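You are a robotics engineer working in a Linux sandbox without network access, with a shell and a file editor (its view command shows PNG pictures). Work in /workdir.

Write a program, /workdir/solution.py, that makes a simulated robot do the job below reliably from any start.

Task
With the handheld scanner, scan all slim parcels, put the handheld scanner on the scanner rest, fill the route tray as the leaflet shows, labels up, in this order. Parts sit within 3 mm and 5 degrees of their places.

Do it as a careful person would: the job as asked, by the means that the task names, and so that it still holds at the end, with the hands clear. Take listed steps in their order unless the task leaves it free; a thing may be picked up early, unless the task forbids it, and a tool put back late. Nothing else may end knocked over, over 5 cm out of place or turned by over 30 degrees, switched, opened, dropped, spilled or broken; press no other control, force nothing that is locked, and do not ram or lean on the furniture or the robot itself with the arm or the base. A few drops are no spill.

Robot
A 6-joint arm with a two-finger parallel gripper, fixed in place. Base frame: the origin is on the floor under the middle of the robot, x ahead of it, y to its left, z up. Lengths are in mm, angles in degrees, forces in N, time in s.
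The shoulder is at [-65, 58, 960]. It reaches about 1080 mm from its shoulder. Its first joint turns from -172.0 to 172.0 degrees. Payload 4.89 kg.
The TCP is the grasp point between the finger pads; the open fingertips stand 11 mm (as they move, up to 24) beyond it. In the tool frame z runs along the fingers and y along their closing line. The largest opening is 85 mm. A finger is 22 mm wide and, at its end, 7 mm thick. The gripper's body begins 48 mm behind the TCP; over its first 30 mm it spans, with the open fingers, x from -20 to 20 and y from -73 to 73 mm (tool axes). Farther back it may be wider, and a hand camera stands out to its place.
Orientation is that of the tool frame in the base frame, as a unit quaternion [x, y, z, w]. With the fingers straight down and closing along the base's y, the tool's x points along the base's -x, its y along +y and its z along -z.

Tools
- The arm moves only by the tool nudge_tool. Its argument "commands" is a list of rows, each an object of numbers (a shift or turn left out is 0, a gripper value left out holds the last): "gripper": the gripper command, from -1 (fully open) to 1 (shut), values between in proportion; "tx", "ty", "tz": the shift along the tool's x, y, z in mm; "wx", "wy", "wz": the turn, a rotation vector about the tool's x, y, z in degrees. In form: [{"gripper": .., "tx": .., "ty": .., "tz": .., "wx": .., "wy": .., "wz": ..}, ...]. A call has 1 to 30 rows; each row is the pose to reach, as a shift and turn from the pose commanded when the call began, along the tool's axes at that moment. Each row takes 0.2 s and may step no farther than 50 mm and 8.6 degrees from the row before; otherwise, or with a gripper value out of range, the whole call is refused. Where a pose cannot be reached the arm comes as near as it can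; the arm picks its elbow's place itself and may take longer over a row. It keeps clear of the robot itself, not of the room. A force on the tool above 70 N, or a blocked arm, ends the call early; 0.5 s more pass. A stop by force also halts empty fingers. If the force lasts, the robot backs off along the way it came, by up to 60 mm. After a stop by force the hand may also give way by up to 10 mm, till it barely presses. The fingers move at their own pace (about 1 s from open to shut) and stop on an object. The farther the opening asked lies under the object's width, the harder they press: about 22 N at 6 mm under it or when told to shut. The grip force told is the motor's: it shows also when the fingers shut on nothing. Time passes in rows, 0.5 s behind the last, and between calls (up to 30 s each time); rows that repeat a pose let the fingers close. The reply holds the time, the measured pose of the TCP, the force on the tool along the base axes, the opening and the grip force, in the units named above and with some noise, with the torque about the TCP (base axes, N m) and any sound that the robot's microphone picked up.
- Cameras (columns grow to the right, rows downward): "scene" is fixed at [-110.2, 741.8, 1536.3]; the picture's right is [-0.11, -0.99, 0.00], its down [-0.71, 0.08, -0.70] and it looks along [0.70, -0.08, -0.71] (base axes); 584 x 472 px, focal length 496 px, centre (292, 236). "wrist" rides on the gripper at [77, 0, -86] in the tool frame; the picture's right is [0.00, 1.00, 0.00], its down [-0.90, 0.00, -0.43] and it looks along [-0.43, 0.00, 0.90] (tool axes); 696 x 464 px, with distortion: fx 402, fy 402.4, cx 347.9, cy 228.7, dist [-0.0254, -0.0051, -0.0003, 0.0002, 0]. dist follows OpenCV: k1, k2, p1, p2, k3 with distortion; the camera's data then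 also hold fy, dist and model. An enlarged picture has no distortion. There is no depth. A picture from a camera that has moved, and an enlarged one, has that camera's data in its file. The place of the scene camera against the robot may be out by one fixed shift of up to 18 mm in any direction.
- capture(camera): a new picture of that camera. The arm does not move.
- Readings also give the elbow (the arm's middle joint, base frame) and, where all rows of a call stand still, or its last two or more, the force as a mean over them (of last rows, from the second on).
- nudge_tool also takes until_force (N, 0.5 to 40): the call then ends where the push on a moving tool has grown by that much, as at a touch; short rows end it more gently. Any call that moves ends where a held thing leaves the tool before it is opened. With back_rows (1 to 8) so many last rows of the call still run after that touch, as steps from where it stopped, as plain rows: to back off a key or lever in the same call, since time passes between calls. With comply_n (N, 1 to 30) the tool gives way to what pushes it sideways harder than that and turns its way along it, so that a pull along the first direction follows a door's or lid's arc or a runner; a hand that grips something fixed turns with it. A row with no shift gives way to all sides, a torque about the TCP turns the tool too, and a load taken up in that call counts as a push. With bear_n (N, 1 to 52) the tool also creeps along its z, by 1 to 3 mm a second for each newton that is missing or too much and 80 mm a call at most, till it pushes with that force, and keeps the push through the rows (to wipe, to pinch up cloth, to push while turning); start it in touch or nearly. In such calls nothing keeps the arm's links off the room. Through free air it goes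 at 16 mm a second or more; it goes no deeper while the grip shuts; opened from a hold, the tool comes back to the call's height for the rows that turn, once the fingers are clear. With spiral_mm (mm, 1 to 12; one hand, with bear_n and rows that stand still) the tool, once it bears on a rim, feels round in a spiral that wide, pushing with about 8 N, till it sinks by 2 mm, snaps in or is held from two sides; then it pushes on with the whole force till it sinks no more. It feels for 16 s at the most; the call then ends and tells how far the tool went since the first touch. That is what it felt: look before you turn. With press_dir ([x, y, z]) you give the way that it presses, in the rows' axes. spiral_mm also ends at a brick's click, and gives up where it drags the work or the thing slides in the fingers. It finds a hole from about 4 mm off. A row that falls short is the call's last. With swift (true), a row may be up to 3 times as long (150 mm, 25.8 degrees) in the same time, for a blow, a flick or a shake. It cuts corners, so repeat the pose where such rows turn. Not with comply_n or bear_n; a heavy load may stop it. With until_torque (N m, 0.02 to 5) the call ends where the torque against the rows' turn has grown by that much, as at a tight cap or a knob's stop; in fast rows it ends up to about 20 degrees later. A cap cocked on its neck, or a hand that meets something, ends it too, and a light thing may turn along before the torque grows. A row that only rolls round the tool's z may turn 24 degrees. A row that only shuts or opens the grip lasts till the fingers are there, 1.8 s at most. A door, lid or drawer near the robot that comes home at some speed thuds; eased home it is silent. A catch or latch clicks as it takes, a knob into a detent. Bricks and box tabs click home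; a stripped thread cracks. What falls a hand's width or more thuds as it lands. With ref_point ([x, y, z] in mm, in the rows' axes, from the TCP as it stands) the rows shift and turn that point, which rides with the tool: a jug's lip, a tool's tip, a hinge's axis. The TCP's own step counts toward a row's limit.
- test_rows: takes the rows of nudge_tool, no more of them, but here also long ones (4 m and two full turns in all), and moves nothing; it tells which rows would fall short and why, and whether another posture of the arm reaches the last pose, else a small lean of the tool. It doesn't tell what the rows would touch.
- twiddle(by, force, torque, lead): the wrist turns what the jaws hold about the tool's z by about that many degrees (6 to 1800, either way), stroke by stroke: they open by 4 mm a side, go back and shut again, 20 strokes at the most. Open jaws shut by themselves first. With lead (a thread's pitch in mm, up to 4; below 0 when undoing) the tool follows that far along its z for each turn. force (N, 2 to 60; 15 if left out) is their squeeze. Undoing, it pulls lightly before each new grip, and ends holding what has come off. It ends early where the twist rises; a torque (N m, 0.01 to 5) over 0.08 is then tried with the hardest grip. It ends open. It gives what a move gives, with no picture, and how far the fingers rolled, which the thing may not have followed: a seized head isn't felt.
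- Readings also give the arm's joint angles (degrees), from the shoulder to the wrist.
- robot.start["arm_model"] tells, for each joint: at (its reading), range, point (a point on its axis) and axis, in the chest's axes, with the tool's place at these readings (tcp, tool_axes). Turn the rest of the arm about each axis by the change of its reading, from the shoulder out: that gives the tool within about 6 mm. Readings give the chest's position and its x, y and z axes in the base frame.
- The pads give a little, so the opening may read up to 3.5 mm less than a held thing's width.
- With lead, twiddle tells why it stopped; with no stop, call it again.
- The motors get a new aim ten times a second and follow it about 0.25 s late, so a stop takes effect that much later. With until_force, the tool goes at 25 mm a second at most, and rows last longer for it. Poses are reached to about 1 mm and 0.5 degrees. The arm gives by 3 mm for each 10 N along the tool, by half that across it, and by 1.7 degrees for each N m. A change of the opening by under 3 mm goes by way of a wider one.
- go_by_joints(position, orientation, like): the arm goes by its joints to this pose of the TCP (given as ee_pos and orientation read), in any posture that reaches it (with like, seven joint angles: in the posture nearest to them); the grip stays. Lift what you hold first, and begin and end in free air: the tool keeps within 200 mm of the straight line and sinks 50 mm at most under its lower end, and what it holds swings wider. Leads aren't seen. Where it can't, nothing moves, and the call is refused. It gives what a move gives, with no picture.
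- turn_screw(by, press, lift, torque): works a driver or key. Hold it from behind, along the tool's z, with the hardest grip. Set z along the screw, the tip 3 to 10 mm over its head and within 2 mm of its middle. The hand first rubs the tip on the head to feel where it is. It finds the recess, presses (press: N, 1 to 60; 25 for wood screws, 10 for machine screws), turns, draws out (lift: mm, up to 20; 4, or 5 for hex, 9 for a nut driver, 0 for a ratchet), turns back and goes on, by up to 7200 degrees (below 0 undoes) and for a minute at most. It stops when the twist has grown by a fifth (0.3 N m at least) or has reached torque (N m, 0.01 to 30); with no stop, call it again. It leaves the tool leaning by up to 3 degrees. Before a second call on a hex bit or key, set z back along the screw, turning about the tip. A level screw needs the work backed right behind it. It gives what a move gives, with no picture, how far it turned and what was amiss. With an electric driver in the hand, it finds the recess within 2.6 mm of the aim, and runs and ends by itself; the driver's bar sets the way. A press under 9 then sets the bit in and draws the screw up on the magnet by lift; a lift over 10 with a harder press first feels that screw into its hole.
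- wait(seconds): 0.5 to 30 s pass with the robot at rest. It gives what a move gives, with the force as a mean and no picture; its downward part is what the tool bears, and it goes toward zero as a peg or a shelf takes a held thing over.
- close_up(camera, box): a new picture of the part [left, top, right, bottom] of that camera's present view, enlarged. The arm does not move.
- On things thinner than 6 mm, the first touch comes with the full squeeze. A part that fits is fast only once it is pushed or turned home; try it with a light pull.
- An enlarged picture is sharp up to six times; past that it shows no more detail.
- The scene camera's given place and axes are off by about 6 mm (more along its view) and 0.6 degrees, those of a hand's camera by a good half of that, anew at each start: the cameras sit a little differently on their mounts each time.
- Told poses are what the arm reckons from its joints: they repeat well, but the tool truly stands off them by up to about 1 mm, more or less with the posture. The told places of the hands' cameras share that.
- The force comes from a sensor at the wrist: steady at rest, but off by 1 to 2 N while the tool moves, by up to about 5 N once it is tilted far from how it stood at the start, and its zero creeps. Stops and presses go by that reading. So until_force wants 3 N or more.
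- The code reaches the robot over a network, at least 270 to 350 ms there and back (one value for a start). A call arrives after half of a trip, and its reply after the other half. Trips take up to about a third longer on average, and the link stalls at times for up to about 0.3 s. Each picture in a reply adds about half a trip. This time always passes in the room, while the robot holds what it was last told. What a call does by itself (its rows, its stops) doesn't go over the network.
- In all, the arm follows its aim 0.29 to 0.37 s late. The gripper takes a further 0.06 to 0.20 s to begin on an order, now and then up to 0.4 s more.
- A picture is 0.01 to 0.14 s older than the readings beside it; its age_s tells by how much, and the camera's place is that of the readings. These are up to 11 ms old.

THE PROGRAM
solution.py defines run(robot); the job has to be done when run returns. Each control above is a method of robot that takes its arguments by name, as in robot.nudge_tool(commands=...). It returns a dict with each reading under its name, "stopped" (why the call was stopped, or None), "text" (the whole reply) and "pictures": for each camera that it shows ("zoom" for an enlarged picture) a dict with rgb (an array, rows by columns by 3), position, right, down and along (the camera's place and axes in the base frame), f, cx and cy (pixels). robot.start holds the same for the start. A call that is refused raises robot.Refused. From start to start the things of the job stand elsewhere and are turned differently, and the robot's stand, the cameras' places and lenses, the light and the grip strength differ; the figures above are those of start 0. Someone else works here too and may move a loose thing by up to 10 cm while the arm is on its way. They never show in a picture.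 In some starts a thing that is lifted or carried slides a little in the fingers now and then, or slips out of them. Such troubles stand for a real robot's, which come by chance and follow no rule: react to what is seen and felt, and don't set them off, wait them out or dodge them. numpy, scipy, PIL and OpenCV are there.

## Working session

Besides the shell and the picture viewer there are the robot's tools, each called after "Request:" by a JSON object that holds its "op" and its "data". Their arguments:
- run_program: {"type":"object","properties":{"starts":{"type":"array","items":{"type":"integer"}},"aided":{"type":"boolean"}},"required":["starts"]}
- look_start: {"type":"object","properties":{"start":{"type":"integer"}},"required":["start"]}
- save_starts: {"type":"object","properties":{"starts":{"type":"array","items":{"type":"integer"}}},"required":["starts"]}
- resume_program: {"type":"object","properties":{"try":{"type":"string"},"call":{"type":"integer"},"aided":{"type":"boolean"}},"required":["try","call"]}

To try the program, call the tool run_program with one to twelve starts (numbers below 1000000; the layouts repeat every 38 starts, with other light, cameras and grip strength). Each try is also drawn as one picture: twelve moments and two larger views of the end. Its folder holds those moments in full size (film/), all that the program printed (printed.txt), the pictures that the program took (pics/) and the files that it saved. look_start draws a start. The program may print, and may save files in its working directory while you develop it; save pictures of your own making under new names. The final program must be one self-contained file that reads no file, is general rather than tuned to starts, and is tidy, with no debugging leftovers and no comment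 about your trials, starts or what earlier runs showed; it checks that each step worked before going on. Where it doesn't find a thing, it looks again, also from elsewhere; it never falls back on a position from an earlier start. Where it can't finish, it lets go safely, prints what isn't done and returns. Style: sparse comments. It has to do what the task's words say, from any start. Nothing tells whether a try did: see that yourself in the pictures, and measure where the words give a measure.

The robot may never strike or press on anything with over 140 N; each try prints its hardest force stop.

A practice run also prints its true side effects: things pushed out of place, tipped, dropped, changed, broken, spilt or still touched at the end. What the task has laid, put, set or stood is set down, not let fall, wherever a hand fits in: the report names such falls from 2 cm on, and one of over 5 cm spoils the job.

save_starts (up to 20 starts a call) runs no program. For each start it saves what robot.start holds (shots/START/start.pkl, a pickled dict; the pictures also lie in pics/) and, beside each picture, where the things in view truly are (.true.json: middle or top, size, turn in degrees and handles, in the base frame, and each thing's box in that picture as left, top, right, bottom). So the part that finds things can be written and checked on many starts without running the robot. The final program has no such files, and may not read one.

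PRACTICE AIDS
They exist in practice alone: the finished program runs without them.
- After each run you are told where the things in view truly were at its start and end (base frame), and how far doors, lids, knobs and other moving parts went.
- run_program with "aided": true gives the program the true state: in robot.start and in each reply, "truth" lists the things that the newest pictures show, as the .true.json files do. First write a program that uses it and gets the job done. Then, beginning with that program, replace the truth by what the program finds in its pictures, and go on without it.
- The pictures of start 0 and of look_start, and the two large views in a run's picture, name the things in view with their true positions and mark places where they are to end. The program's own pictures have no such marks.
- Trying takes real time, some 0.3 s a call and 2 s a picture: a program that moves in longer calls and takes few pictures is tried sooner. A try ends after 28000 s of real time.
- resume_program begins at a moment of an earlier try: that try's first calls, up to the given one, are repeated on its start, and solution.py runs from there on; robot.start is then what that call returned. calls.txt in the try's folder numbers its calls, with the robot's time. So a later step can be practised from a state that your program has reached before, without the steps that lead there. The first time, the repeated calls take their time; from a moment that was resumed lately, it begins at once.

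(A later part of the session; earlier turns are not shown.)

Request:
{"op": "run_program", "data": {"starts": [2,7,10,14,15,16,17,18], "aided": true}}

```text
start 2: the program ran to its end; ended at 1141 s after 541 calls; force stops 0; side effects: none; picture: runs/032_start2/film.png
truly, at the start (base frame, mm): handheld scanner middle [889.0, 64.0, 820.0], turned -47.0 degrees; scanner rest top [889.0, 64.0, 810.0], turned -47.0 degrees; slim parcel middle [386.0, 566.0, 783.0], turned -46.0 degrees; slim parcel middle [415.0, 794.0, 780.0], turned -51.0 degrees; slim parcel middle [450.0, 623.0, 785.0], turned 129.0 degrees; slim parcel middle [285.0, 681.0, 781.0], turned -52.0 degrees; slim parcel middle [515.0, 680.0, 782.0], turned -47.0 degrees; slim parcel middle [350.0, 737.0, 784.0], turned 134.0 degrees; white divider middle [740.0, 130.0, 774.0], turned -47.0 degrees; white divider middle [769.0, 158.0, 774.0], turned -47.0 degrees; white divider middle [798.0, 185.0, 774.0], turned -47.0 degrees; white divider middle [827.0, 213.0, 774.0], turned -47.0 degrees; orange route card middle [856.0, 240.0, 796.0], turned -47.0 degrees; grey inbound tray middle [400.0, 680.0, 756.0], turned -49.0 degrees
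truly, at the end (base frame, mm): handheld scanner middle [890.0, 65.0, 820.0], turned -42.0 degrees; scanner rest top [887.0, 69.0, 810.0], turned -45.0 degrees; slim parcel middle [386.0, 566.0, 783.0], turned -46.0 degrees; slim parcel middle [415.0, 794.0, 780.0], turned -51.0 degrees; slim parcel middle [450.0, 623.0, 785.0], turned 129.0 degrees; slim parcel middle [285.0, 681.0, 781.0], turned -52.0 degrees; slim parcel middle [515.0, 680.0, 782.0], turned -47.0 degrees; slim parcel middle [350.0, 737.0, 784.0], turned 134.0 degrees; white divider middle [607.0, 517.0, 771.0], turned -48.0 degrees; white divider middle [551.0, 467.0, 771.0], turned -49.0 degrees; white divider middle [703.0, 409.0, 771.0], turned -49.0 degrees; white divider middle [646.0, 359.0, 786.0], turned -49.0 degrees; orange route card middle [799.0, 304.0, 760.0], turned -22.0 degrees; left scan key middle [871.0, 99.0, 820.0], slid to -0.0 (shut 0.0, open 1.0); big parcel middle [1058.0, 297.0, 988.0], turned -21.0 degrees; front scan key middle [851.0, 21.0, 829.0], slid to -0.0 (shut 0.0, open 1.0)
truly, parts that move: front scan key slides from 0 (shut) to 1 (open) mm: -0 at the start, -0 to -0 on the way, -0 at the end; left scan key slides from 0 (shut) to 1 (open) mm: -0 at the start, -0 to 1.2 on the way, -0 at the end; right scan key slides from 0 (shut) to 1 (open) mm: -0 at the start, -0 to 1.2 on the way, -0 at the end; scanner power key slides from 0 (shut) to 1 (open) mm: -0 at the start, -0 to -0 on the way, -0 at the end
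[354] route card: it is not where it was seen
[394] route card: it is not where it was seen
[419] route card: the fingers did not get round it
[444] route card: it is not where it was seen
[470] route card: it is not where it was seen
[492] route card: it is not where it was seen
[516] route card: it is not where it was seen
[540] route card: it is not where it was seen
[540] Stopped: the route card could not be put in its place. Not done: insert the route card; put the parcels in the tray; check that the scanner is still on its rest.

start 7: the program ran to its end; ended at 799 s after 366 calls; force stops 0; side effects: none; picture: runs/032_start7/film.png
truly, at the start (base frame, mm): handheld scanner middle [883.0, 95.0, 820.0], turned -59.0 degrees; scanner rest top [883.0, 95.0, 810.0], turned -59.0 degrees; slim parcel middle [421.0, 602.0, 783.0], turned -46.0 degrees; slim parcel middle [450.0, 830.0, 780.0], turned -51.0 degrees; slim parcel middle [485.0, 659.0, 785.0], turned 129.0 degrees; slim parcel middle [321.0, 716.0, 781.0], turned -52.0 degrees; slim parcel middle [550.0, 715.0, 782.0], turned -47.0 degrees; slim parcel middle [385.0, 773.0, 784.0], turned 134.0 degrees; white divider middle [752.0, 191.0, 774.0], turned -59.0 degrees; white divider middle [786.0, 212.0, 774.0], turned -59.0 degrees; white divider middle [820.0, 233.0, 774.0], turned -59.0 degrees; white divider middle [854.0, 253.0, 774.0], turned -59.0 degrees; orange route card middle [889.0, 274.0, 796.0], turned -59.0 degrees; blue route tray middle [665.0, 477.0, 768.0], turned -49.0 degrees
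truly, at the end (base frame, mm): handheld scanner middle [886.0, 94.0, 820.0], turned -57.0 degrees; scanner rest top [882.0, 99.0, 810.0], turned -59.0 degrees; slim parcel middle [421.0, 602.0, 783.0], turned -46.0 degrees; slim parcel middle [450.0, 830.0, 780.0], turned -51.0 degrees; slim parcel middle [485.0, 659.0, 785.0], turned 129.0 degrees; slim parcel middle [321.0, 716.0, 781.0], turned -52.0 degrees; slim parcel middle [550.0, 715.0, 782.0], turned -47.0 degrees; slim parcel middle [385.0, 773.0, 784.0], turned 134.0 degrees; white divider middle [642.0, 553.0, 771.0], turned -48.0 degrees; white divider middle [585.0, 503.0, 771.0], turned -49.0 degrees; white divider middle [737.0, 445.0, 771.0], turned -48.0 degrees; white divider middle [822.0, 274.0, 774.0], turned -47.0 degrees; orange route card middle [840.0, 258.0, 768.0], turned -66.0 degrees; grey inbound tray middle [435.0, 716.0, 756.0], turned -49.0 degrees; route leaflet middle [718.0, 814.0, 883.0], turned -49.0 degrees; blue route tray middle [665.0, 477.0, 768.0], turned -49.0 degrees
truly, parts that move: front scan key slides from 0 (shut) to 1 (open) mm: -0 at the start, -0 to -0 on the way, -0 at the end; right scan key slides from 0 (shut) to 1 (open) mm: -0 at the start, -0 to 1.2 on the way, -0 at the end; left scan key slides from 0 (shut) to 1 (open) mm: -0 at the start, -0 to 1.2 on the way, -0 at the end; scanner power key slides from 0 (shut) to 1 (open) mm: -0 at the start, -0 to -0 on the way, -0 at the end
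[142] scanner: the arm stopped short (stopped in row 8: the held thing left the tool; the commanded pose is now the measured one)
[325] divider 4: the arm stopped short (stopped in row 11: the held thing left the tool; the commanded pose is now the measured one)
[343] divider 4: no grip is within reach
[345] divider 4: no grip is within reach
[357] divider 4: no grip is within reach
[359] divider 4: no grip is within reach
[361] divider 4: no grip is within reach
[363] divider 4: no grip is within reach
[365] divider 4: no grip is within reach
[365] Stopped: the divider 4 could not be put in its place. Not done: insert the dividers; insert the route card; put the parcels in the tray; check that the scanner is still on its rest.

start 10: the program ran to its end; ended at 955 s after 460 calls; force stops 0; side effects: none; picture: runs/032_start10/film.png
truly, at the start (base frame, mm): handheld scanner middle [895.0, 185.0, 820.0], turned -48.0 degrees; scanner rest top [895.0, 186.0, 810.0], turned -48.0 degrees; slim parcel middle [421.0, 672.0, 783.0], turned -46.0 degrees; slim parcel middle [450.0, 900.0, 780.0], turned -51.0 degrees; slim parcel middle [486.0, 729.0, 785.0], turned 129.0 degrees; slim parcel middle [321.0, 787.0, 781.0], turned -52.0 degrees; slim parcel middle [550.0, 786.0, 782.0], turned -47.0 degrees; slim parcel middle [385.0, 843.0, 784.0], turned 134.0 degrees; white divider middle [747.0, 254.0, 774.0], turned -48.0 degrees; white divider middle [777.0, 281.0, 774.0], turned -48.0 degrees; white divider middle [807.0, 308.0, 774.0], turned -48.0 degrees; white divider middle [836.0, 335.0, 774.0], turned -48.0 degrees; orange route card middle [866.0, 362.0, 796.0], turned -48.0 degrees
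truly, at the end (base frame, mm): handheld scanner middle [895.0, 186.0, 820.0], turned -48.0 degrees; scanner rest top [895.0, 185.0, 810.0], turned -48.0 degrees; slim parcel middle [671.0, 648.0, 785.0], turned -49.0 degrees; slim parcel middle [613.0, 598.0, 782.0], turned 131.0 degrees; slim parcel middle [557.0, 548.0, 787.0], turned -49.0 degrees; slim parcel middle [766.0, 540.0, 783.0], turned -49.0 degrees; slim parcel middle [709.0, 489.0, 784.0], turned -49.0 degrees; slim parcel middle [651.0, 439.0, 786.0], turned -49.0 degrees; white divider middle [642.0, 622.0, 771.0], turned -49.0 degrees; white divider middle [586.0, 573.0, 771.0], turned -49.0 degrees; white divider middle [737.0, 515.0, 771.0], turned -49.0 degrees; white divider middle [680.0, 464.0, 771.0], turned -49.0 degrees; orange route card middle [750.0, 623.0, 799.0], turned -49.0 degrees; front scan key middle [851.0, 146.0, 829.0], slid to -0.0 (shut 0.0, open 1.0); left scan key middle [879.0, 222.0, 820.0], slid to -0.0 (shut 0.0, open 1.0); right scan key middle [929.0, 166.0, 820.0], slid to -0.0 (shut 0.0, open 1.0)
truly, parts that move: front scan key slides from 0 (shut) to 1 (open) mm: -0 at the start, -0 to -0 on the way, -0 at the end; right scan key slides from 0 (shut) to 1 (open) mm: -0 at the start, -0 to 1.3 on the way, -0 at the end; left scan key slides from 0 (shut) to 1 (open) mm: -0 at the start, -0 to 1.3 on the way, -0 at the end; scanner power key slides from 0 (shut) to 1 (open) mm: -0 at the start, -0 to -0 on the way, -0 at the end

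start 14: the program ran to its end; ended at 1670 s after 779 calls; force stops 0; side effects: none; picture: runs/032_start14/film.png
truly, at the start (base frame, mm): handheld scanner middle [962.0, 34.0, 820.0], turned -49.0 degrees; scanner rest top [962.0, 35.0, 810.0], turned -49.0 degrees; slim parcel middle [456.0, 566.0, 783.0], turned -46.0 degrees; slim parcel middle [485.0, 794.0, 780.0], turned -51.0 degrees; slim parcel middle [521.0, 623.0, 785.0], turned 129.0 degrees; slim parcel middle [356.0, 681.0, 781.0], turned -52.0 degrees; slim parcel middle [586.0, 680.0, 782.0], turned -47.0 degrees; slim parcel middle [421.0, 737.0, 784.0], turned 134.0 degrees; white divider middle [816.0, 106.0, 774.0], turned -49.0 degrees; white divider middle [846.0, 133.0, 774.0], turned -49.0 degrees; white divider middle [876.0, 159.0, 774.0], turned -49.0 degrees; white divider middle [906.0, 185.0, 774.0], turned -49.0 degrees; orange route card middle [936.0, 211.0, 796.0], turned -49.0 degrees; blue route tray middle [700.0, 441.0, 768.0], turned -49.0 degrees
truly, at the end (base frame, mm): handheld scanner middle [962.0, 35.0, 820.0], turned -49.0 degrees; scanner rest top [962.0, 35.0, 810.0], turned -49.0 degrees; slim parcel middle [456.0, 566.0, 783.0], turned -46.0 degrees; slim parcel middle [485.0, 794.0, 780.0], turned -51.0 degrees; slim parcel middle [521.0, 623.0, 785.0], turned 129.0 degrees; slim parcel middle [356.0, 681.0, 781.0], turned -52.0 degrees; slim parcel middle [586.0, 680.0, 782.0], turned -47.0 degrees; slim parcel middle [421.0, 737.0, 784.0], turned 134.0 degrees; white divider middle [677.0, 516.0, 771.0], turned -49.0 degrees; white divider middle [715.0, 317.0, 790.0], turned -50.0 degrees; white divider middle [876.0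, 159.0, 774.0], turned -49.0 degrees; white divider middle [906.0, 185.0, 774.0], turned -49.0 degrees; orange route card middle [936.0, 211.0, 796.0], turned -49.0 degrees; blue route tray middle [700.0, 441.0, 768.0], turned -49.0 degrees; left scan key middle [946.0, 71.0, 820.0], slid to -0.0 (shut 0.0, open 1.0)
truly, parts that move: front scan key slides from 0 (shut) to 1 (open) mm: -0 at the start, -0 to -0 on the way, -0 at the end; right scan key slides from 0 (shut) to 1 (open) mm: -0 at the start, -0 to 1.3 on the way, -0 at the end; left scan key slides from 0 (shut) to 1 (open) mm: -0 at the start, -0 to 1.3 on the way, -0 at the end; scanner power key slides from 0 (shut) to 1 (open) mm: -0 at the start, -0 to -0 on the way, -0 at the end
[180] scanner: the arm stopped short (stopped in row 20: the held thing left the tool; the commanded pose is now the measured one)
[194] scanner: the fingers did not get round it
[207] scanner: the fingers did not get round it
[218] scanner: the fingers did not get round it
[229] scanner: the fingers did not get round it
[242] scanner: the fingers did not get round it
[254] scanner: the fingers did not get round it
[267] scanner: the fingers did not get round it
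[280] scanner: the fingers did not get round it
[280] scanner: the scanner could not be put in its place
[293] scanner: the fingers did not get round it
[304] scanner: the fingers did not get round it
[315] scanner: the fingers did not get round it
[328] scanner: the fingers did not get round it
[341] scanner: the fingers did not get round it
[353] scanner: the fingers did not get round it
[366] scanner: the fingers did not get round it
[377] scanner: the fingers did not get round it
[377] scanner: the scanner could not be put in its place
[390] scanner: the fingers did not get round it
[403] scanner: the fingers did not get round it
[414] scanner: the fingers did not get round it
[427] scanner: the fingers did not get round it
[440] scanner: the fingers did not get round it
[453] scanner: the fingers did not get round it
[464] scanner: the fingers did not get round it
[477] scanner: the fingers did not get round it
[477] scanner: the scanner could not be put in its place
[490] scanner: the fingers did not get round it
[501] scanner: the fingers did not get round it
[585] divider 2: the arm stopped short (stopped in row 15: the held thing left the tool; the commanded pose is now the measured one)
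[612] divider 2: it is not where it was seen
[640] divider 2: it is not where it was seen
[667] divider 2: it is not where it was seen
[695] divider 2: it is not where it was seen
[723] divider 2: it is not where it was seen
[750] divider 2: it is not where it was seen
[778] divider 2: it is not where it was seen
[778] Stopped: the divider 2 could not be put in its place. Not done: insert the dividers; insert the route card; put the parcels in the tray; check that the scanner is still on its rest.

start 15: the program ran to its end; ended at 611 s after 304 calls; force stops 0; side effects: none; picture: runs/032_start15/film.png
truly, at the start (base frame, mm): handheld scanner middle [921.0, 122.0, 820.0], turned -54.0 degrees; scanner rest top [921.0, 122.0, 810.0], turned -54.0 degrees; slim parcel middle [456.0, 637.0, 783.0], turned -46.0 degrees; slim parcel middle [485.0, 865.0, 780.0], turned -51.0 degrees; slim parcel middle [521.0, 694.0, 785.0], turned 129.0 degrees; slim parcel middle [356.0, 751.0, 781.0], turned -52.0 degrees; slim parcel middle [585.0, 751.0, 782.0], turned -47.0 degrees; slim parcel middle [420.0, 808.0, 784.0], turned 134.0 degrees; white divider middle [782.0, 206.0, 774.0], turned -54.0 degrees; white divider middle [814.0, 230.0, 774.0], turned -54.0 degrees; white divider middle [846.0, 253.0, 774.0], turned -54.0 degrees; white divider middle [879.0, 277.0, 774.0], turned -54.0 degrees; orange route card middle [911.0, 300.0, 796.0], turned -54.0 degrees; front scan key middle [873.0, 87.0, 829.0], slid to -0.0 (shut 0.0, open 1.0)
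truly, at the end (base frame, mm): handheld scanner middle [922.0, 122.0, 820.0], turned -54.0 degrees; scanner rest top [921.0, 122.0, 810.0], turned -54.0 degrees; slim parcel middle [456.0, 637.0, 783.0], turned -46.0 degrees; slim parcel middle [485.0, 865.0, 780.0], turned -51.0 degrees; slim parcel middle [521.0, 694.0, 785.0], turned 129.0 degrees; slim parcel middle [356.0, 751.0, 781.0], turned -52.0 degrees; slim parcel middle [585.0, 751.0, 782.0], turned -47.0 degrees; slim parcel middle [420.0, 808.0, 784.0], turned 134.0 degrees; white divider middle [678.0, 588.0, 771.0], turned -49.0 degrees; white divider middle [621.0, 538.0, 771.0], turned -49.0 degrees; white divider middle [773.0, 479.0, 771.0], turned -49.0 degrees; white divider middle [879.0, 277.0, 774.0], turned -54.0 degrees; orange route card middle [911.0, 300.0, 796.0], turned -54.0 degrees; left scan key middle [909.0, 160.0, 820.0], slid to -0.0 (shut 0.0, open 1.0); front scan key middle [874.0, 88.0, 829.0], slid to -0.0 (shut 0.0, open 1.0); wooden parts stand middle [882.0, 205.0, 780.0], turned -54.0 degrees
truly, parts that move: front scan key slides from 0 (shut) to 1 (open) mm: -0 at the start, -0 to -0 on the way, -0 at the end; left scan key slides from 0 (shut) to 1 (open) mm: -0 at the start, -0 to 1.2 on the way, -0 at the end; right scan key slides from 0 (shut) to 1 (open) mm: -0 at the start, -0 to 1.2 on the way, -0 at the end; scanner power key slides from 0 (shut) to 1 (open) mm: -0 at the start, -0 to -0 on the way, -0 at the end
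[274] divider 4: no grip is within reach
[279] divider 4: no grip is within reach
[283] divider 4: no grip is within reach
[287] divider 4: no grip is within reach
[291] divider 4: no grip is within reach
[295] divider 4: no grip is within reach
[299] divider 4: no grip is within reach
[303] divider 4: no grip is within reach
[303] Stopped: the divider 4 could not be put in its place. Not done: insert the dividers; insert the route card; put the parcels in the tray; check that the scanner is still on its rest.

start 16: the program ran to its end; ended at 961 s after 475 calls; force stops 0; side effects: none; picture: runs/032_start16/film.png
truly, at the start (base frame, mm): handheld scanner middle [792.0, 72.0, 820.0], turned -49.0 degrees; scanner rest top [792.0, 73.0, 810.0], turned -49.0 degrees; slim parcel middle [315.0, 567.0, 783.0], turned -46.0 degrees; slim parcel middle [344.0, 794.0, 780.0], turned -51.0 degrees; slim parcel middle [379.0, 623.0, 785.0], turned 129.0 degrees; slim parcel middle [233.0, 682.0, 781.0], turned 138.0 degrees; slim parcel middle [444.0, 680.0, 782.0], turned -47.0 degrees; slim parcel middle [279.0, 737.0, 784.0], turned 134.0 degrees; white divider middle [645.0, 144.0, 774.0], turned -49.0 degrees; white divider middle [675.0, 170.0, 774.0], turned -49.0 degrees; white divider middle [705.0, 197.0, 774.0], turned -49.0 degrees; white divider middle [735.0, 223.0, 774.0], turned -49.0 degrees; orange route card middle [765.0, 249.0, 796.0], turned -49.0 degrees; blue route tray middle [559.0, 441.0, 768.0], turned -49.0 degrees
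truly, at the end (base frame, mm): handheld scanner middle [792.0, 75.0, 820.0], turned -48.0 degrees; scanner rest top [792.0, 73.0, 810.0], turned -48.0 degrees; slim parcel middle [565.0, 542.0, 785.0], turned -49.0 degrees; slim parcel middle [509.0, 492.0, 782.0], turned -49.0 degrees; slim parcel middle [451.0, 442.0, 787.0], turned -49.0 degrees; slim parcel middle [660.0, 435.0, 783.0], turned -49.0 degrees; slim parcel middle [603.0, 384.0, 784.0], turned -49.0 degrees; slim parcel middle [546.0, 334.0, 786.0], turned -48.0 degrees; white divider middle [536.0, 518.0, 771.0], turned -49.0 degrees; white divider middle [480.0, 466.0, 771.0], turned -49.0 degrees; white divider middle [631.0, 410.0, 771.0], turned -48.0 degrees; white divider middle [575.0, 359.0, 771.0], turned -49.0 degrees; orange route card middle [646.0, 518.0, 799.0], turned -49.0 degrees; front scan key middle [748.0, 35.0, 829.0], slid to -0.0 (shut 0.0, open 1.0); left scan key middle [776.0, 111.0, 820.0], slid to -0.0 (shut 0.0, open 1.0); wooden parts stand middle [745.0, 152.0, 780.0], turned -48.0 degrees
truly, parts that move: front scan key slides from 0 (shut) to 1 (open) mm: -0 at the start, -0 to -0 on the way, -0 at the end; left scan key slides from 0 (shut) to 1 (open) mm: -0 at the start, -0 to 1.2 on the way, -0 at the end; right scan key slides from 0 (shut) to 1 (open) mm: -0 at the start, -0 to 1.2 on the way, -0 at the end; scanner power key slides from 0 (shut) to 1 (open) mm: -0 at the start, -0 to -0 on the way, -0 at the end

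start 17: the program ran to its end; ended at 1043 s after 489 calls; force stops 0; side effects: none; picture: runs/032_start17/film.png
truly, at the start (base frame, mm): handheld scanner middle [805.0, 118.0, 820.0], turned -49.0 degrees; scanner rest top [805.0, 119.0, 810.0], turned -49.0 degrees; slim parcel middle [350.0, 602.0, 783.0], turned -46.0 degrees; slim parcel middle [379.0, 829.0, 780.0], turned -51.0 degrees; slim parcel middle [415.0, 658.0, 785.0], turned 129.0 degrees; slim parcel middle [250.0, 716.0, 781.0], turned -52.0 degrees; slim parcel middle [480.0, 715.0, 782.0], turned -47.0 degrees; slim parcel middle [315.0, 773.0, 784.0], turned 134.0 degrees; white divider middle [660.0, 191.0, 774.0], turned -49.0 degrees; white divider middle [690.0, 217.0, 774.0], turned -49.0 degrees; white divider middle [720.0, 243.0, 774.0], turned -49.0 degrees; white divider middle [751.0, 269.0, 774.0], turned -49.0 degrees; orange route card middle [781.0, 296.0, 796.0], turned -49.0 degrees; front scan key middle [761.0, 80.0, 829.0], slid to -0.0 (shut 0.0, open 1.0); left scan key middle [790.0, 154.0, 820.0], slid to -0.0 (shut 0.0, open 1.0); wooden parts stand middle [759.0, 198.0, 780.0], turned -49.0 degrees
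truly, at the end (base frame, mm): handheld scanner middle [810.0, 117.0, 820.0], turned -43.0 degrees; scanner rest top [804.0, 122.0, 810.0], turned -48.0 degrees; slim parcel middle [350.0, 602.0, 783.0], turned -46.0 degrees; slim parcel middle [379.0, 829.0, 780.0], turned -51.0 degrees; slim parcel middle [415.0, 658.0, 785.0], turned 129.0 degrees; slim parcel middle [250.0, 716.0, 781.0], turned -52.0 degrees; slim parcel middle [480.0, 715.0, 782.0], turned -47.0 degrees; slim parcel middle [315.0, 773.0, 784.0], turned 134.0 degrees; white divider middle [571.0, 552.0, 771.0], turned -49.0 degrees; white divider middle [514.0, 502.0, 771.0], turned -49.0 degrees; white divider middle [667.0, 445.0, 771.0], turned -49.0 degrees; white divider middle [610.0, 395.0, 786.0], turned -49.0 degrees; orange route card middle [777.0, 300.0, 796.0], turned -48.0 degrees; blue route tray middle [594.0, 476.0, 768.0], turned -49.0 degrees; left scan key middle [790.0, 151.0, 820.0], slid to -0.0 (shut 0.0, open 1.0); wooden parts stand middle [756.0, 201.0, 780.0], turned -48.0 degrees
truly, parts that move: front scan key slides from 0 (shut) to 1 (open) mm: -0 at the start, -0 to -0 on the way, -0 at the end; left scan key slides from 0 (shut) to 1 (open) mm: -0 at the start, -0 to 1.2 on the way, -0 at the end; right scan key slides from 0 (shut) to 1 (open) mm: -0 at the start, -0 to 1.2 on the way, -0 at the end; scanner power key slides from 0 (shut) to 1 (open) mm: -0 at the start, -0 to -0 on the way, -0 at the end
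[318] divider 4: the fingers did not get round it
[348] divider 4: it is not where it was seen
[376] divider 4: it is not where it was seen
[404] divider 4: it is not where it was seen
[432] divider 4: it is not where it was seen
[460] divider 4: it is not where it was seen
[488] divider 4: it is not where it was seen
[488] Stopped: the divider 4 could not be put in its place. Not done: insert the dividers; insert the route card; put the parcels in the tray; check that the scanner is still on its rest.

start 18: the program ran to its end; ended at 1032 s after 527 calls; force stops 0; side effects: none; picture: runs/032_start18/film.png
truly, at the start (base frame, mm): handheld scanner middle [805.0, 114.0, 820.0], turned -50.0 degrees; scanner rest top [805.0, 115.0, 810.0], turned -50.0 degrees; slim parcel middle [350.0, 602.0, 783.0], turned -46.0 degrees; slim parcel middle [379.0, 830.0, 780.0], turned -51.0 degrees; slim parcel middle [415.0, 659.0, 785.0], turned 129.0 degrees; slim parcel middle [250.0, 716.0, 781.0], turned -52.0 degrees; slim parcel middle [479.0, 715.0, 782.0], turned -47.0 degrees; slim parcel middle [314.0, 773.0, 784.0], turned 134.0 degrees; white divider middle [660.0, 188.0, 774.0], turned -50.0 degrees; white divider middle [691.0, 214.0, 774.0], turned -50.0 degrees; white divider middle [721.0, 240.0, 774.0], turned -50.0 degrees; white divider middle [752.0, 266.0, 774.0], turned -50.0 degrees; orange route card middle [782.0, 292.0, 796.0], turned -50.0 degrees; blue route tray middle [594.0, 477.0, 768.0], turned -49.0 degrees
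truly, at the end (base frame, mm): handheld scanner middle [803.0, 115.0, 820.0], turned -49.0 degrees; scanner rest top [803.0, 116.0, 810.0], turned -49.0 degrees; slim parcel middle [600.0, 579.0, 785.0], turned -48.0 degrees; slim parcel middle [543.0, 528.0, 782.0], turned -49.0 degrees; slim parcel middle [486.0, 478.0, 787.0], turned -49.0 degrees; slim parcel middle [695.0, 471.0, 783.0], turned -49.0 degrees; slim parcel middle [637.0, 420.0, 784.0], turned -48.0 degrees; slim parcel middle [581.0, 370.0, 786.0], turned -49.0 degrees; white divider middle [572.0, 552.0, 771.0], turned -49.0 degrees; white divider middle [514.0, 503.0, 771.0], turned -49.0 degrees; white divider middle [666.0, 445.0, 771.0], turned -49.0 degrees; white divider middle [612.0, 398.0, 771.0], turned -53.0 degrees; orange route card middle [679.0, 553.0, 799.0], turned -49.0 degrees; front scan key middle [759.0, 76.0, 829.0], slid to -0.0 (shut 0.0, open 1.0); left scan key middle [788.0, 151.0, 820.0], slid to -0.0 (shut 0.0, open 1.0); right scan key middle [837.0, 95.0, 820.0], slid to -0.0 (shut 0.0, open 1.0)
truly, parts that move: front scan key slides from 0 (shut) to 1 (open) mm: -0 at the start, -0 to -0 on the way, -0 at the end; left scan key slides from 0 (shut) to 1 (open) mm: -0 at the start, -0 to 1.2 on the way, -0 at the end; right scan key slides from 0 (shut) to 1 (open) mm: -0 at the start, -0 to 1.2 on the way, -0 at the end; scanner power key slides from 0 (shut) to 1 (open) mm: -0 at the start, -0 to -0 on the way, -0 at the end
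[47] scanner: the arm stopped short (stopped in row 6: the held thing left the tool; the commanded pose is now the measured one)
```

```bash
cd /workdir
f() { ./lg $1 $2 $3 | grep -vE "track (route tray|stand) ok" | sed 's/ 0\. -\?0\. / /; s/ -0\. -\?0\. / /' | cut -c1-140; echo; }; f 032_start2 296 330; f 032_start17 288 319; grep -n "divider 4" runs/032_start18/log.txt | sed 's/  */ /g' | cut -c1-140
```

```text
 [296 t=588] STOP row 8: touch F=[ 1.1 -0.4 1.2] at [676.4 326.3 832. ] w=4.0
 [296] feel step 4.0 left [0.51 0.18 1.82] F=[ 1.1 -0.4 1.2] w=4.0
 [297 t=589] STOP row 4: touch F=[ 1. -0.2 1.2] at [676.5 326.3 831.9] w=4.0
 [297] feel step 1.0 left [ 0.61 0.18 15.72] F=[ 1. -0.2 1.2] w=4.0
 [299 t=593] STOP row 5: touch F=[0.7 0.2 1. ] at [677.1 325.2 832. ] w=4.0
 [299] feel step 4.0 left [ 0.41 -0.03 1.82] F=[0.7 0.2 1. ] w=4.0
 [300 t=594] STOP row 4: touch F=[0.7 0. 1.4] at [677.2 325.2 831.9] w=4.0
 [300] feel step 1.0 left [ 0.51 -0.03 15.72] F=[0.7 0. 1.4] w=4.0
 [302] feel step 4.0 left [ 0.1 -0.82 0.62] F=[ 0.6 -0.4 0.5] w=4.0
 [303 t=600] STOP row 9: touch F=[0. 0. 0.5] at [674.1 327.4 823.9] w=4.0
 [303] feel step 1.0 left [-1. 0.38 7.72] F=[0. 0. 0.5] w=4.0
 [305 t=604] STOP row 3: touch F=[0.4 0. 0.9] at [677. 326.3 832.2] w=4.0
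 [305] feel step 4.0 left [ 0.43 -0.42 2.02] F=[0.4 0. 0.9] w=4.0
 [306 t=605] STOP row 4: touch F=[0.7 0. 1. ] at [676.5 326.3 832.1] w=4.0
 [306] feel step 1.0 left [-0.07 -0.42 15.92] F=[0.7 0. 1. ] w=4.0
 [308] feel step 4.0 left [-0.22 -0.23 -0.18] F=[ 0.8 -0.3 1. ] w=4.0
 [309] feel step 1.0 left [-0.32 -0.23 0.02] F=[ 0.7 -0.2 0.7] w=4.0
 [310 t=615] STOP row 7: touch F=[-1.7 1.6 0. ] at [674.1 326.2 807.1] w=4.0
 [310] feel step 2.0 left [-1.12 0.67 40.92] F=[-1.7 1.6 0. ] w=4.0
 [311 t=617] STOP row 5: touch F=[-2.6 1.8 1.5] at [674.5 326.7 803. ] w=4.0
 [311] feel step 2.0 left [-0.72 1.17 36.82] F=[-2.6 1.8 1.5] w=4.0
 [314] track divider 4 ok d=[ 1.03 0.04 0.35 0.21] share=0.50 n=47 at [645.78 357.7 786.35 -48.07]
 [314 t=621] sits: divider 4 True [ 1.03 0.04 0.35 0.21]
 [316] track divider 1 ok d=[ 0.27 0.02 -0. 0.22] share=1.00 n=50 at [606.15 516.42 785.95 -48.12]
 [316 t=627] sits: divider 1 True [ 0.29 0.29 -0.05 0.2 ]
 [316] track divider 2 ok d=[ 0.22 0.23 -0. 0.04] share=1.00 n=50 at [549.62 466.1 785.58 -48.35]
 [316 t=627] sits: divider 2 True [ 0.3 0.62 -0.42 -0.03]
 [316] track divider 3 ok d=[ 0.1 0.06 -0. 0.08] share=1.00 n=47 at [701.92 409.14 785.76 -48.25]
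 [316 t=627] sits: divider 3 True [ 0.1 0.49 -0.24 0.07]
 [316] track divider 4 ok d=[ 0.47 5.81 -0. -4.82] share=0.50 n=46 at [650.07 361.15 786.35 -52.93]
 [316 t=627] sits: divider 4 False [ 1.47 5.85 0.35 -4.61]
 [316 t=627] choose: divider 4 grip [8.36 0. 2.73] z [-0.34 0. -0.94] x -0.9 place [ 72. -38. 30. 0.]
 [319] feel step 5.0 left [ 0.09 0.42 -0.68] F=[ 0.1 -0.1 0.7] w=14.8
 [320] track divider 4 ok d=[-1.14 -0.52 1.93 0.77] share=1.00 n=47 at [644.84 358.35 788.28 -47.39]
 [320 t=636] choose: divider 4 grip [8.36 0. 2.73] z [-0.34 0. -0.94] x -0.9 place [ 72. -38. 30. 0.]
 [322] track divider 4 ok d=[ 0.25 0.71 -0.53 -0.82] share=1.00 n=50 at [645.33 358.71 787.75 -48.22]
 [322 t=638] sits: divider 4 True [ 0.13 0.23 1.75 0.16]
 [322 t=638] choose: route card grip [ 8.34 0. -11.32] z [-0.34 0. -0.94] x -0.9 place [ 0. 121. 80. 0.]
 [330] track route card ok d=[ 3.13 0.56 -0. -1.72] share=0.90 n=22 at [ 811.04 263.86 829. -111.72]
 [330 t=654] choose: route card grip [ 8.34 0. -11.32] z [-0.34 0. -0.94] x -0.9 place [ 0. 121. 80. 0.]

 [291] feel step 5.0 left [ 0.04 0.06 -0.11] F=[ 0.6 -0.8 0.6] w=14.8
 [292] track divider 4 ok d=[-0.53 -0.1 -0. 0.05] share=1.00 n=40 at [750.71 270.82 788.28 -49.16]
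 [293] shut w=12.8 f=29.9
 [295] track divider 4 ok d=[ 0. -0.32 0. 0. ] share=0.95 n=21 at [751.37 270.11 849.08 -49.55]
 [297] feel step 5.0 left [-0.12 -0.13 0.02] F=[ 0.1 -0.5 0.3] w=4.0
 [298] track divider 4 ok d=[ 0. 0.19 0. 0. ] share=0.95 n=21 at [610.19 395.13 846.27 -48.58]
 [302] feel step 4.0 left [ 0.08 -0.11 0.22] F=[ 0.1 -0.5 0.6] w=4.0
 [303] feel step 1.0 left [-0.12 -0.01 0.02] F=[ 0.1 -0.1 0. ] w=4.0
 [304 t=596] STOP row 9: touch F=[-2.5 1.1 0.2] at [638.8 362.7 802.9] w=4.0
 [304] feel step 2.0 left [-1.02 1.39 37.22] F=[-2.5 1.1 0.2] w=4.0
 [305 t=598] STOP row 4: touch F=[-3.3 0.5 2.4] at [638.9 362.7 802.6] w=4.0
 [305] feel step 2.0 left [-0.92 1.39 36.92] F=[-3.3 0.5 2.4] w=4.0
 [308] track divider 4 ok d=[ 2.56 1.16 -4.59 -0.74] share=0.50 n=47 at [612.53 393.96 781.41 -49.29]
 [308 t=601] sits: divider 4 False [ 2.56 1.16 -4.59 -0.74]
 [308 t=601] choose: divider 4 grip [8.36 0. 9.73] z [-0.34 0. -0.94] x -0.9 place [ 72. -38. 30. 0.]
 [311] feel step 5.0 left [ 1.42 -0.82 -0.04] F=[ 0. -0.9 1. ] w=14.8
 [312] track divider 4 ok d=[ 0.58 -0.72 0.33 0.51] share=0.50 n=47 at [612.47 392.95 781.74 -48.83]
 [312 t=607] sits: divider 4 False [ 3.13 0.43 -4.26 -0.23]
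 [316] feel step 5.0 left [-0.28 0.14 0.03] F=[ 0.1 -0.8 1. ] w=14.8
!! divider 4: the fingers did not get round it

217: [303 t=593] choose: divider 4 grip [45.36 0. 9.73] z [-0.34 0. -0.94] x -0.9 place [ 72. -38. 30. 0. 0. 0.]
220: [307] track divider 4 ok d=[-0.16 -0.06 -0.57 0. -0. -0.01] share=1.00 n=50 at [752.96 266.54 788.13 -49.84]
222: [312] track divider 4 ok d=[ 0.39 0.14 0. 0. -0. -0.08] share=1.00 n=43 at [753.32 266.33 788.13 -49.92]
224: [315] track divider 4 ok d=[-0. -0.19 0. 0. -0. -0. ] share=1.00 n=24 at [753.11 265.99 848.03 -49.68]
226: [318] track divider 4 ok d=[ 0. 0.23 0. 0. -0. 0. ] share=0.96 n=24 at [610.54 395.91 846.72 -48.69]
235: [328] track divider 4 ok d=[ 0.1 0.66 2.43 0. -0. -0.38] share=0.67 n=48 at [610.73 395.08 788.43 -49. ]
236: [328 t=637] sits: divider 4 True [ 0.1 0.66 2.43 0. -0. -0.38]
244: [330] track divider 4 ok d=[ 0.39 3.95 0. 0. -0. -4.14] share=0.50 n=46 at [614.59 397.41 788.43 -53.14]
245: [330 t=643] sits: divider 4 False [ 0.51 4.6 2.43 0. -0. -4.53]
246: [330 t=643] choose: divider 4 grip [8.36 0. 2.73] z [-0.34 0. -0.94] x -0.9 place [ 72. -38. 30. 0. 0. 0.]
249: [334] track divider 4 ok d=[-0.13 -0.87 -1.05 0. -0. 0.99] share=1.00 n=46 at [610.1 394.98 787.38 -48.05]
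250: [334 t=651] choose: divider 4 grip [8.36 0. 2.73] z [-0.34 0. -0.94] x -0.9 place [ 72. -38. 30. 0. 0. 0.]
252: [336] track divider 4 ok d=[ 0.18 0.88 -0.02 0. -0. -1.01] share=1.00 n=50 at [610.71 395.25 787.35 -49.02]
253: [336 t=653] sits: divider 4 True [ 0.14 0.67 1.35 0. -0. -0.4 ]
```

```bash
cd /workdir && ls && cat build.sh && wc -l src/*.py
```

```text
build.sh
dev
lg
mont.py
pics
runs
shots
solution.py
src
start0
tmp
#!/bin/sh
cd /workdir; cat src/*.py > solution.py
[ "$1" = dev ] && cat dev/debug.py >> solution.py
[ -n "$2" ] && cat "$2" >> solution.py
python3 -m py_compile solution.py && rm -rf __pycache__; wc -l solution.py
  108 src/10_base.py
  261 src/20_vision.py
  299 src/25_things.py
  116 src/30_arm.py
  439 src/40_job.py
 1223 total
```

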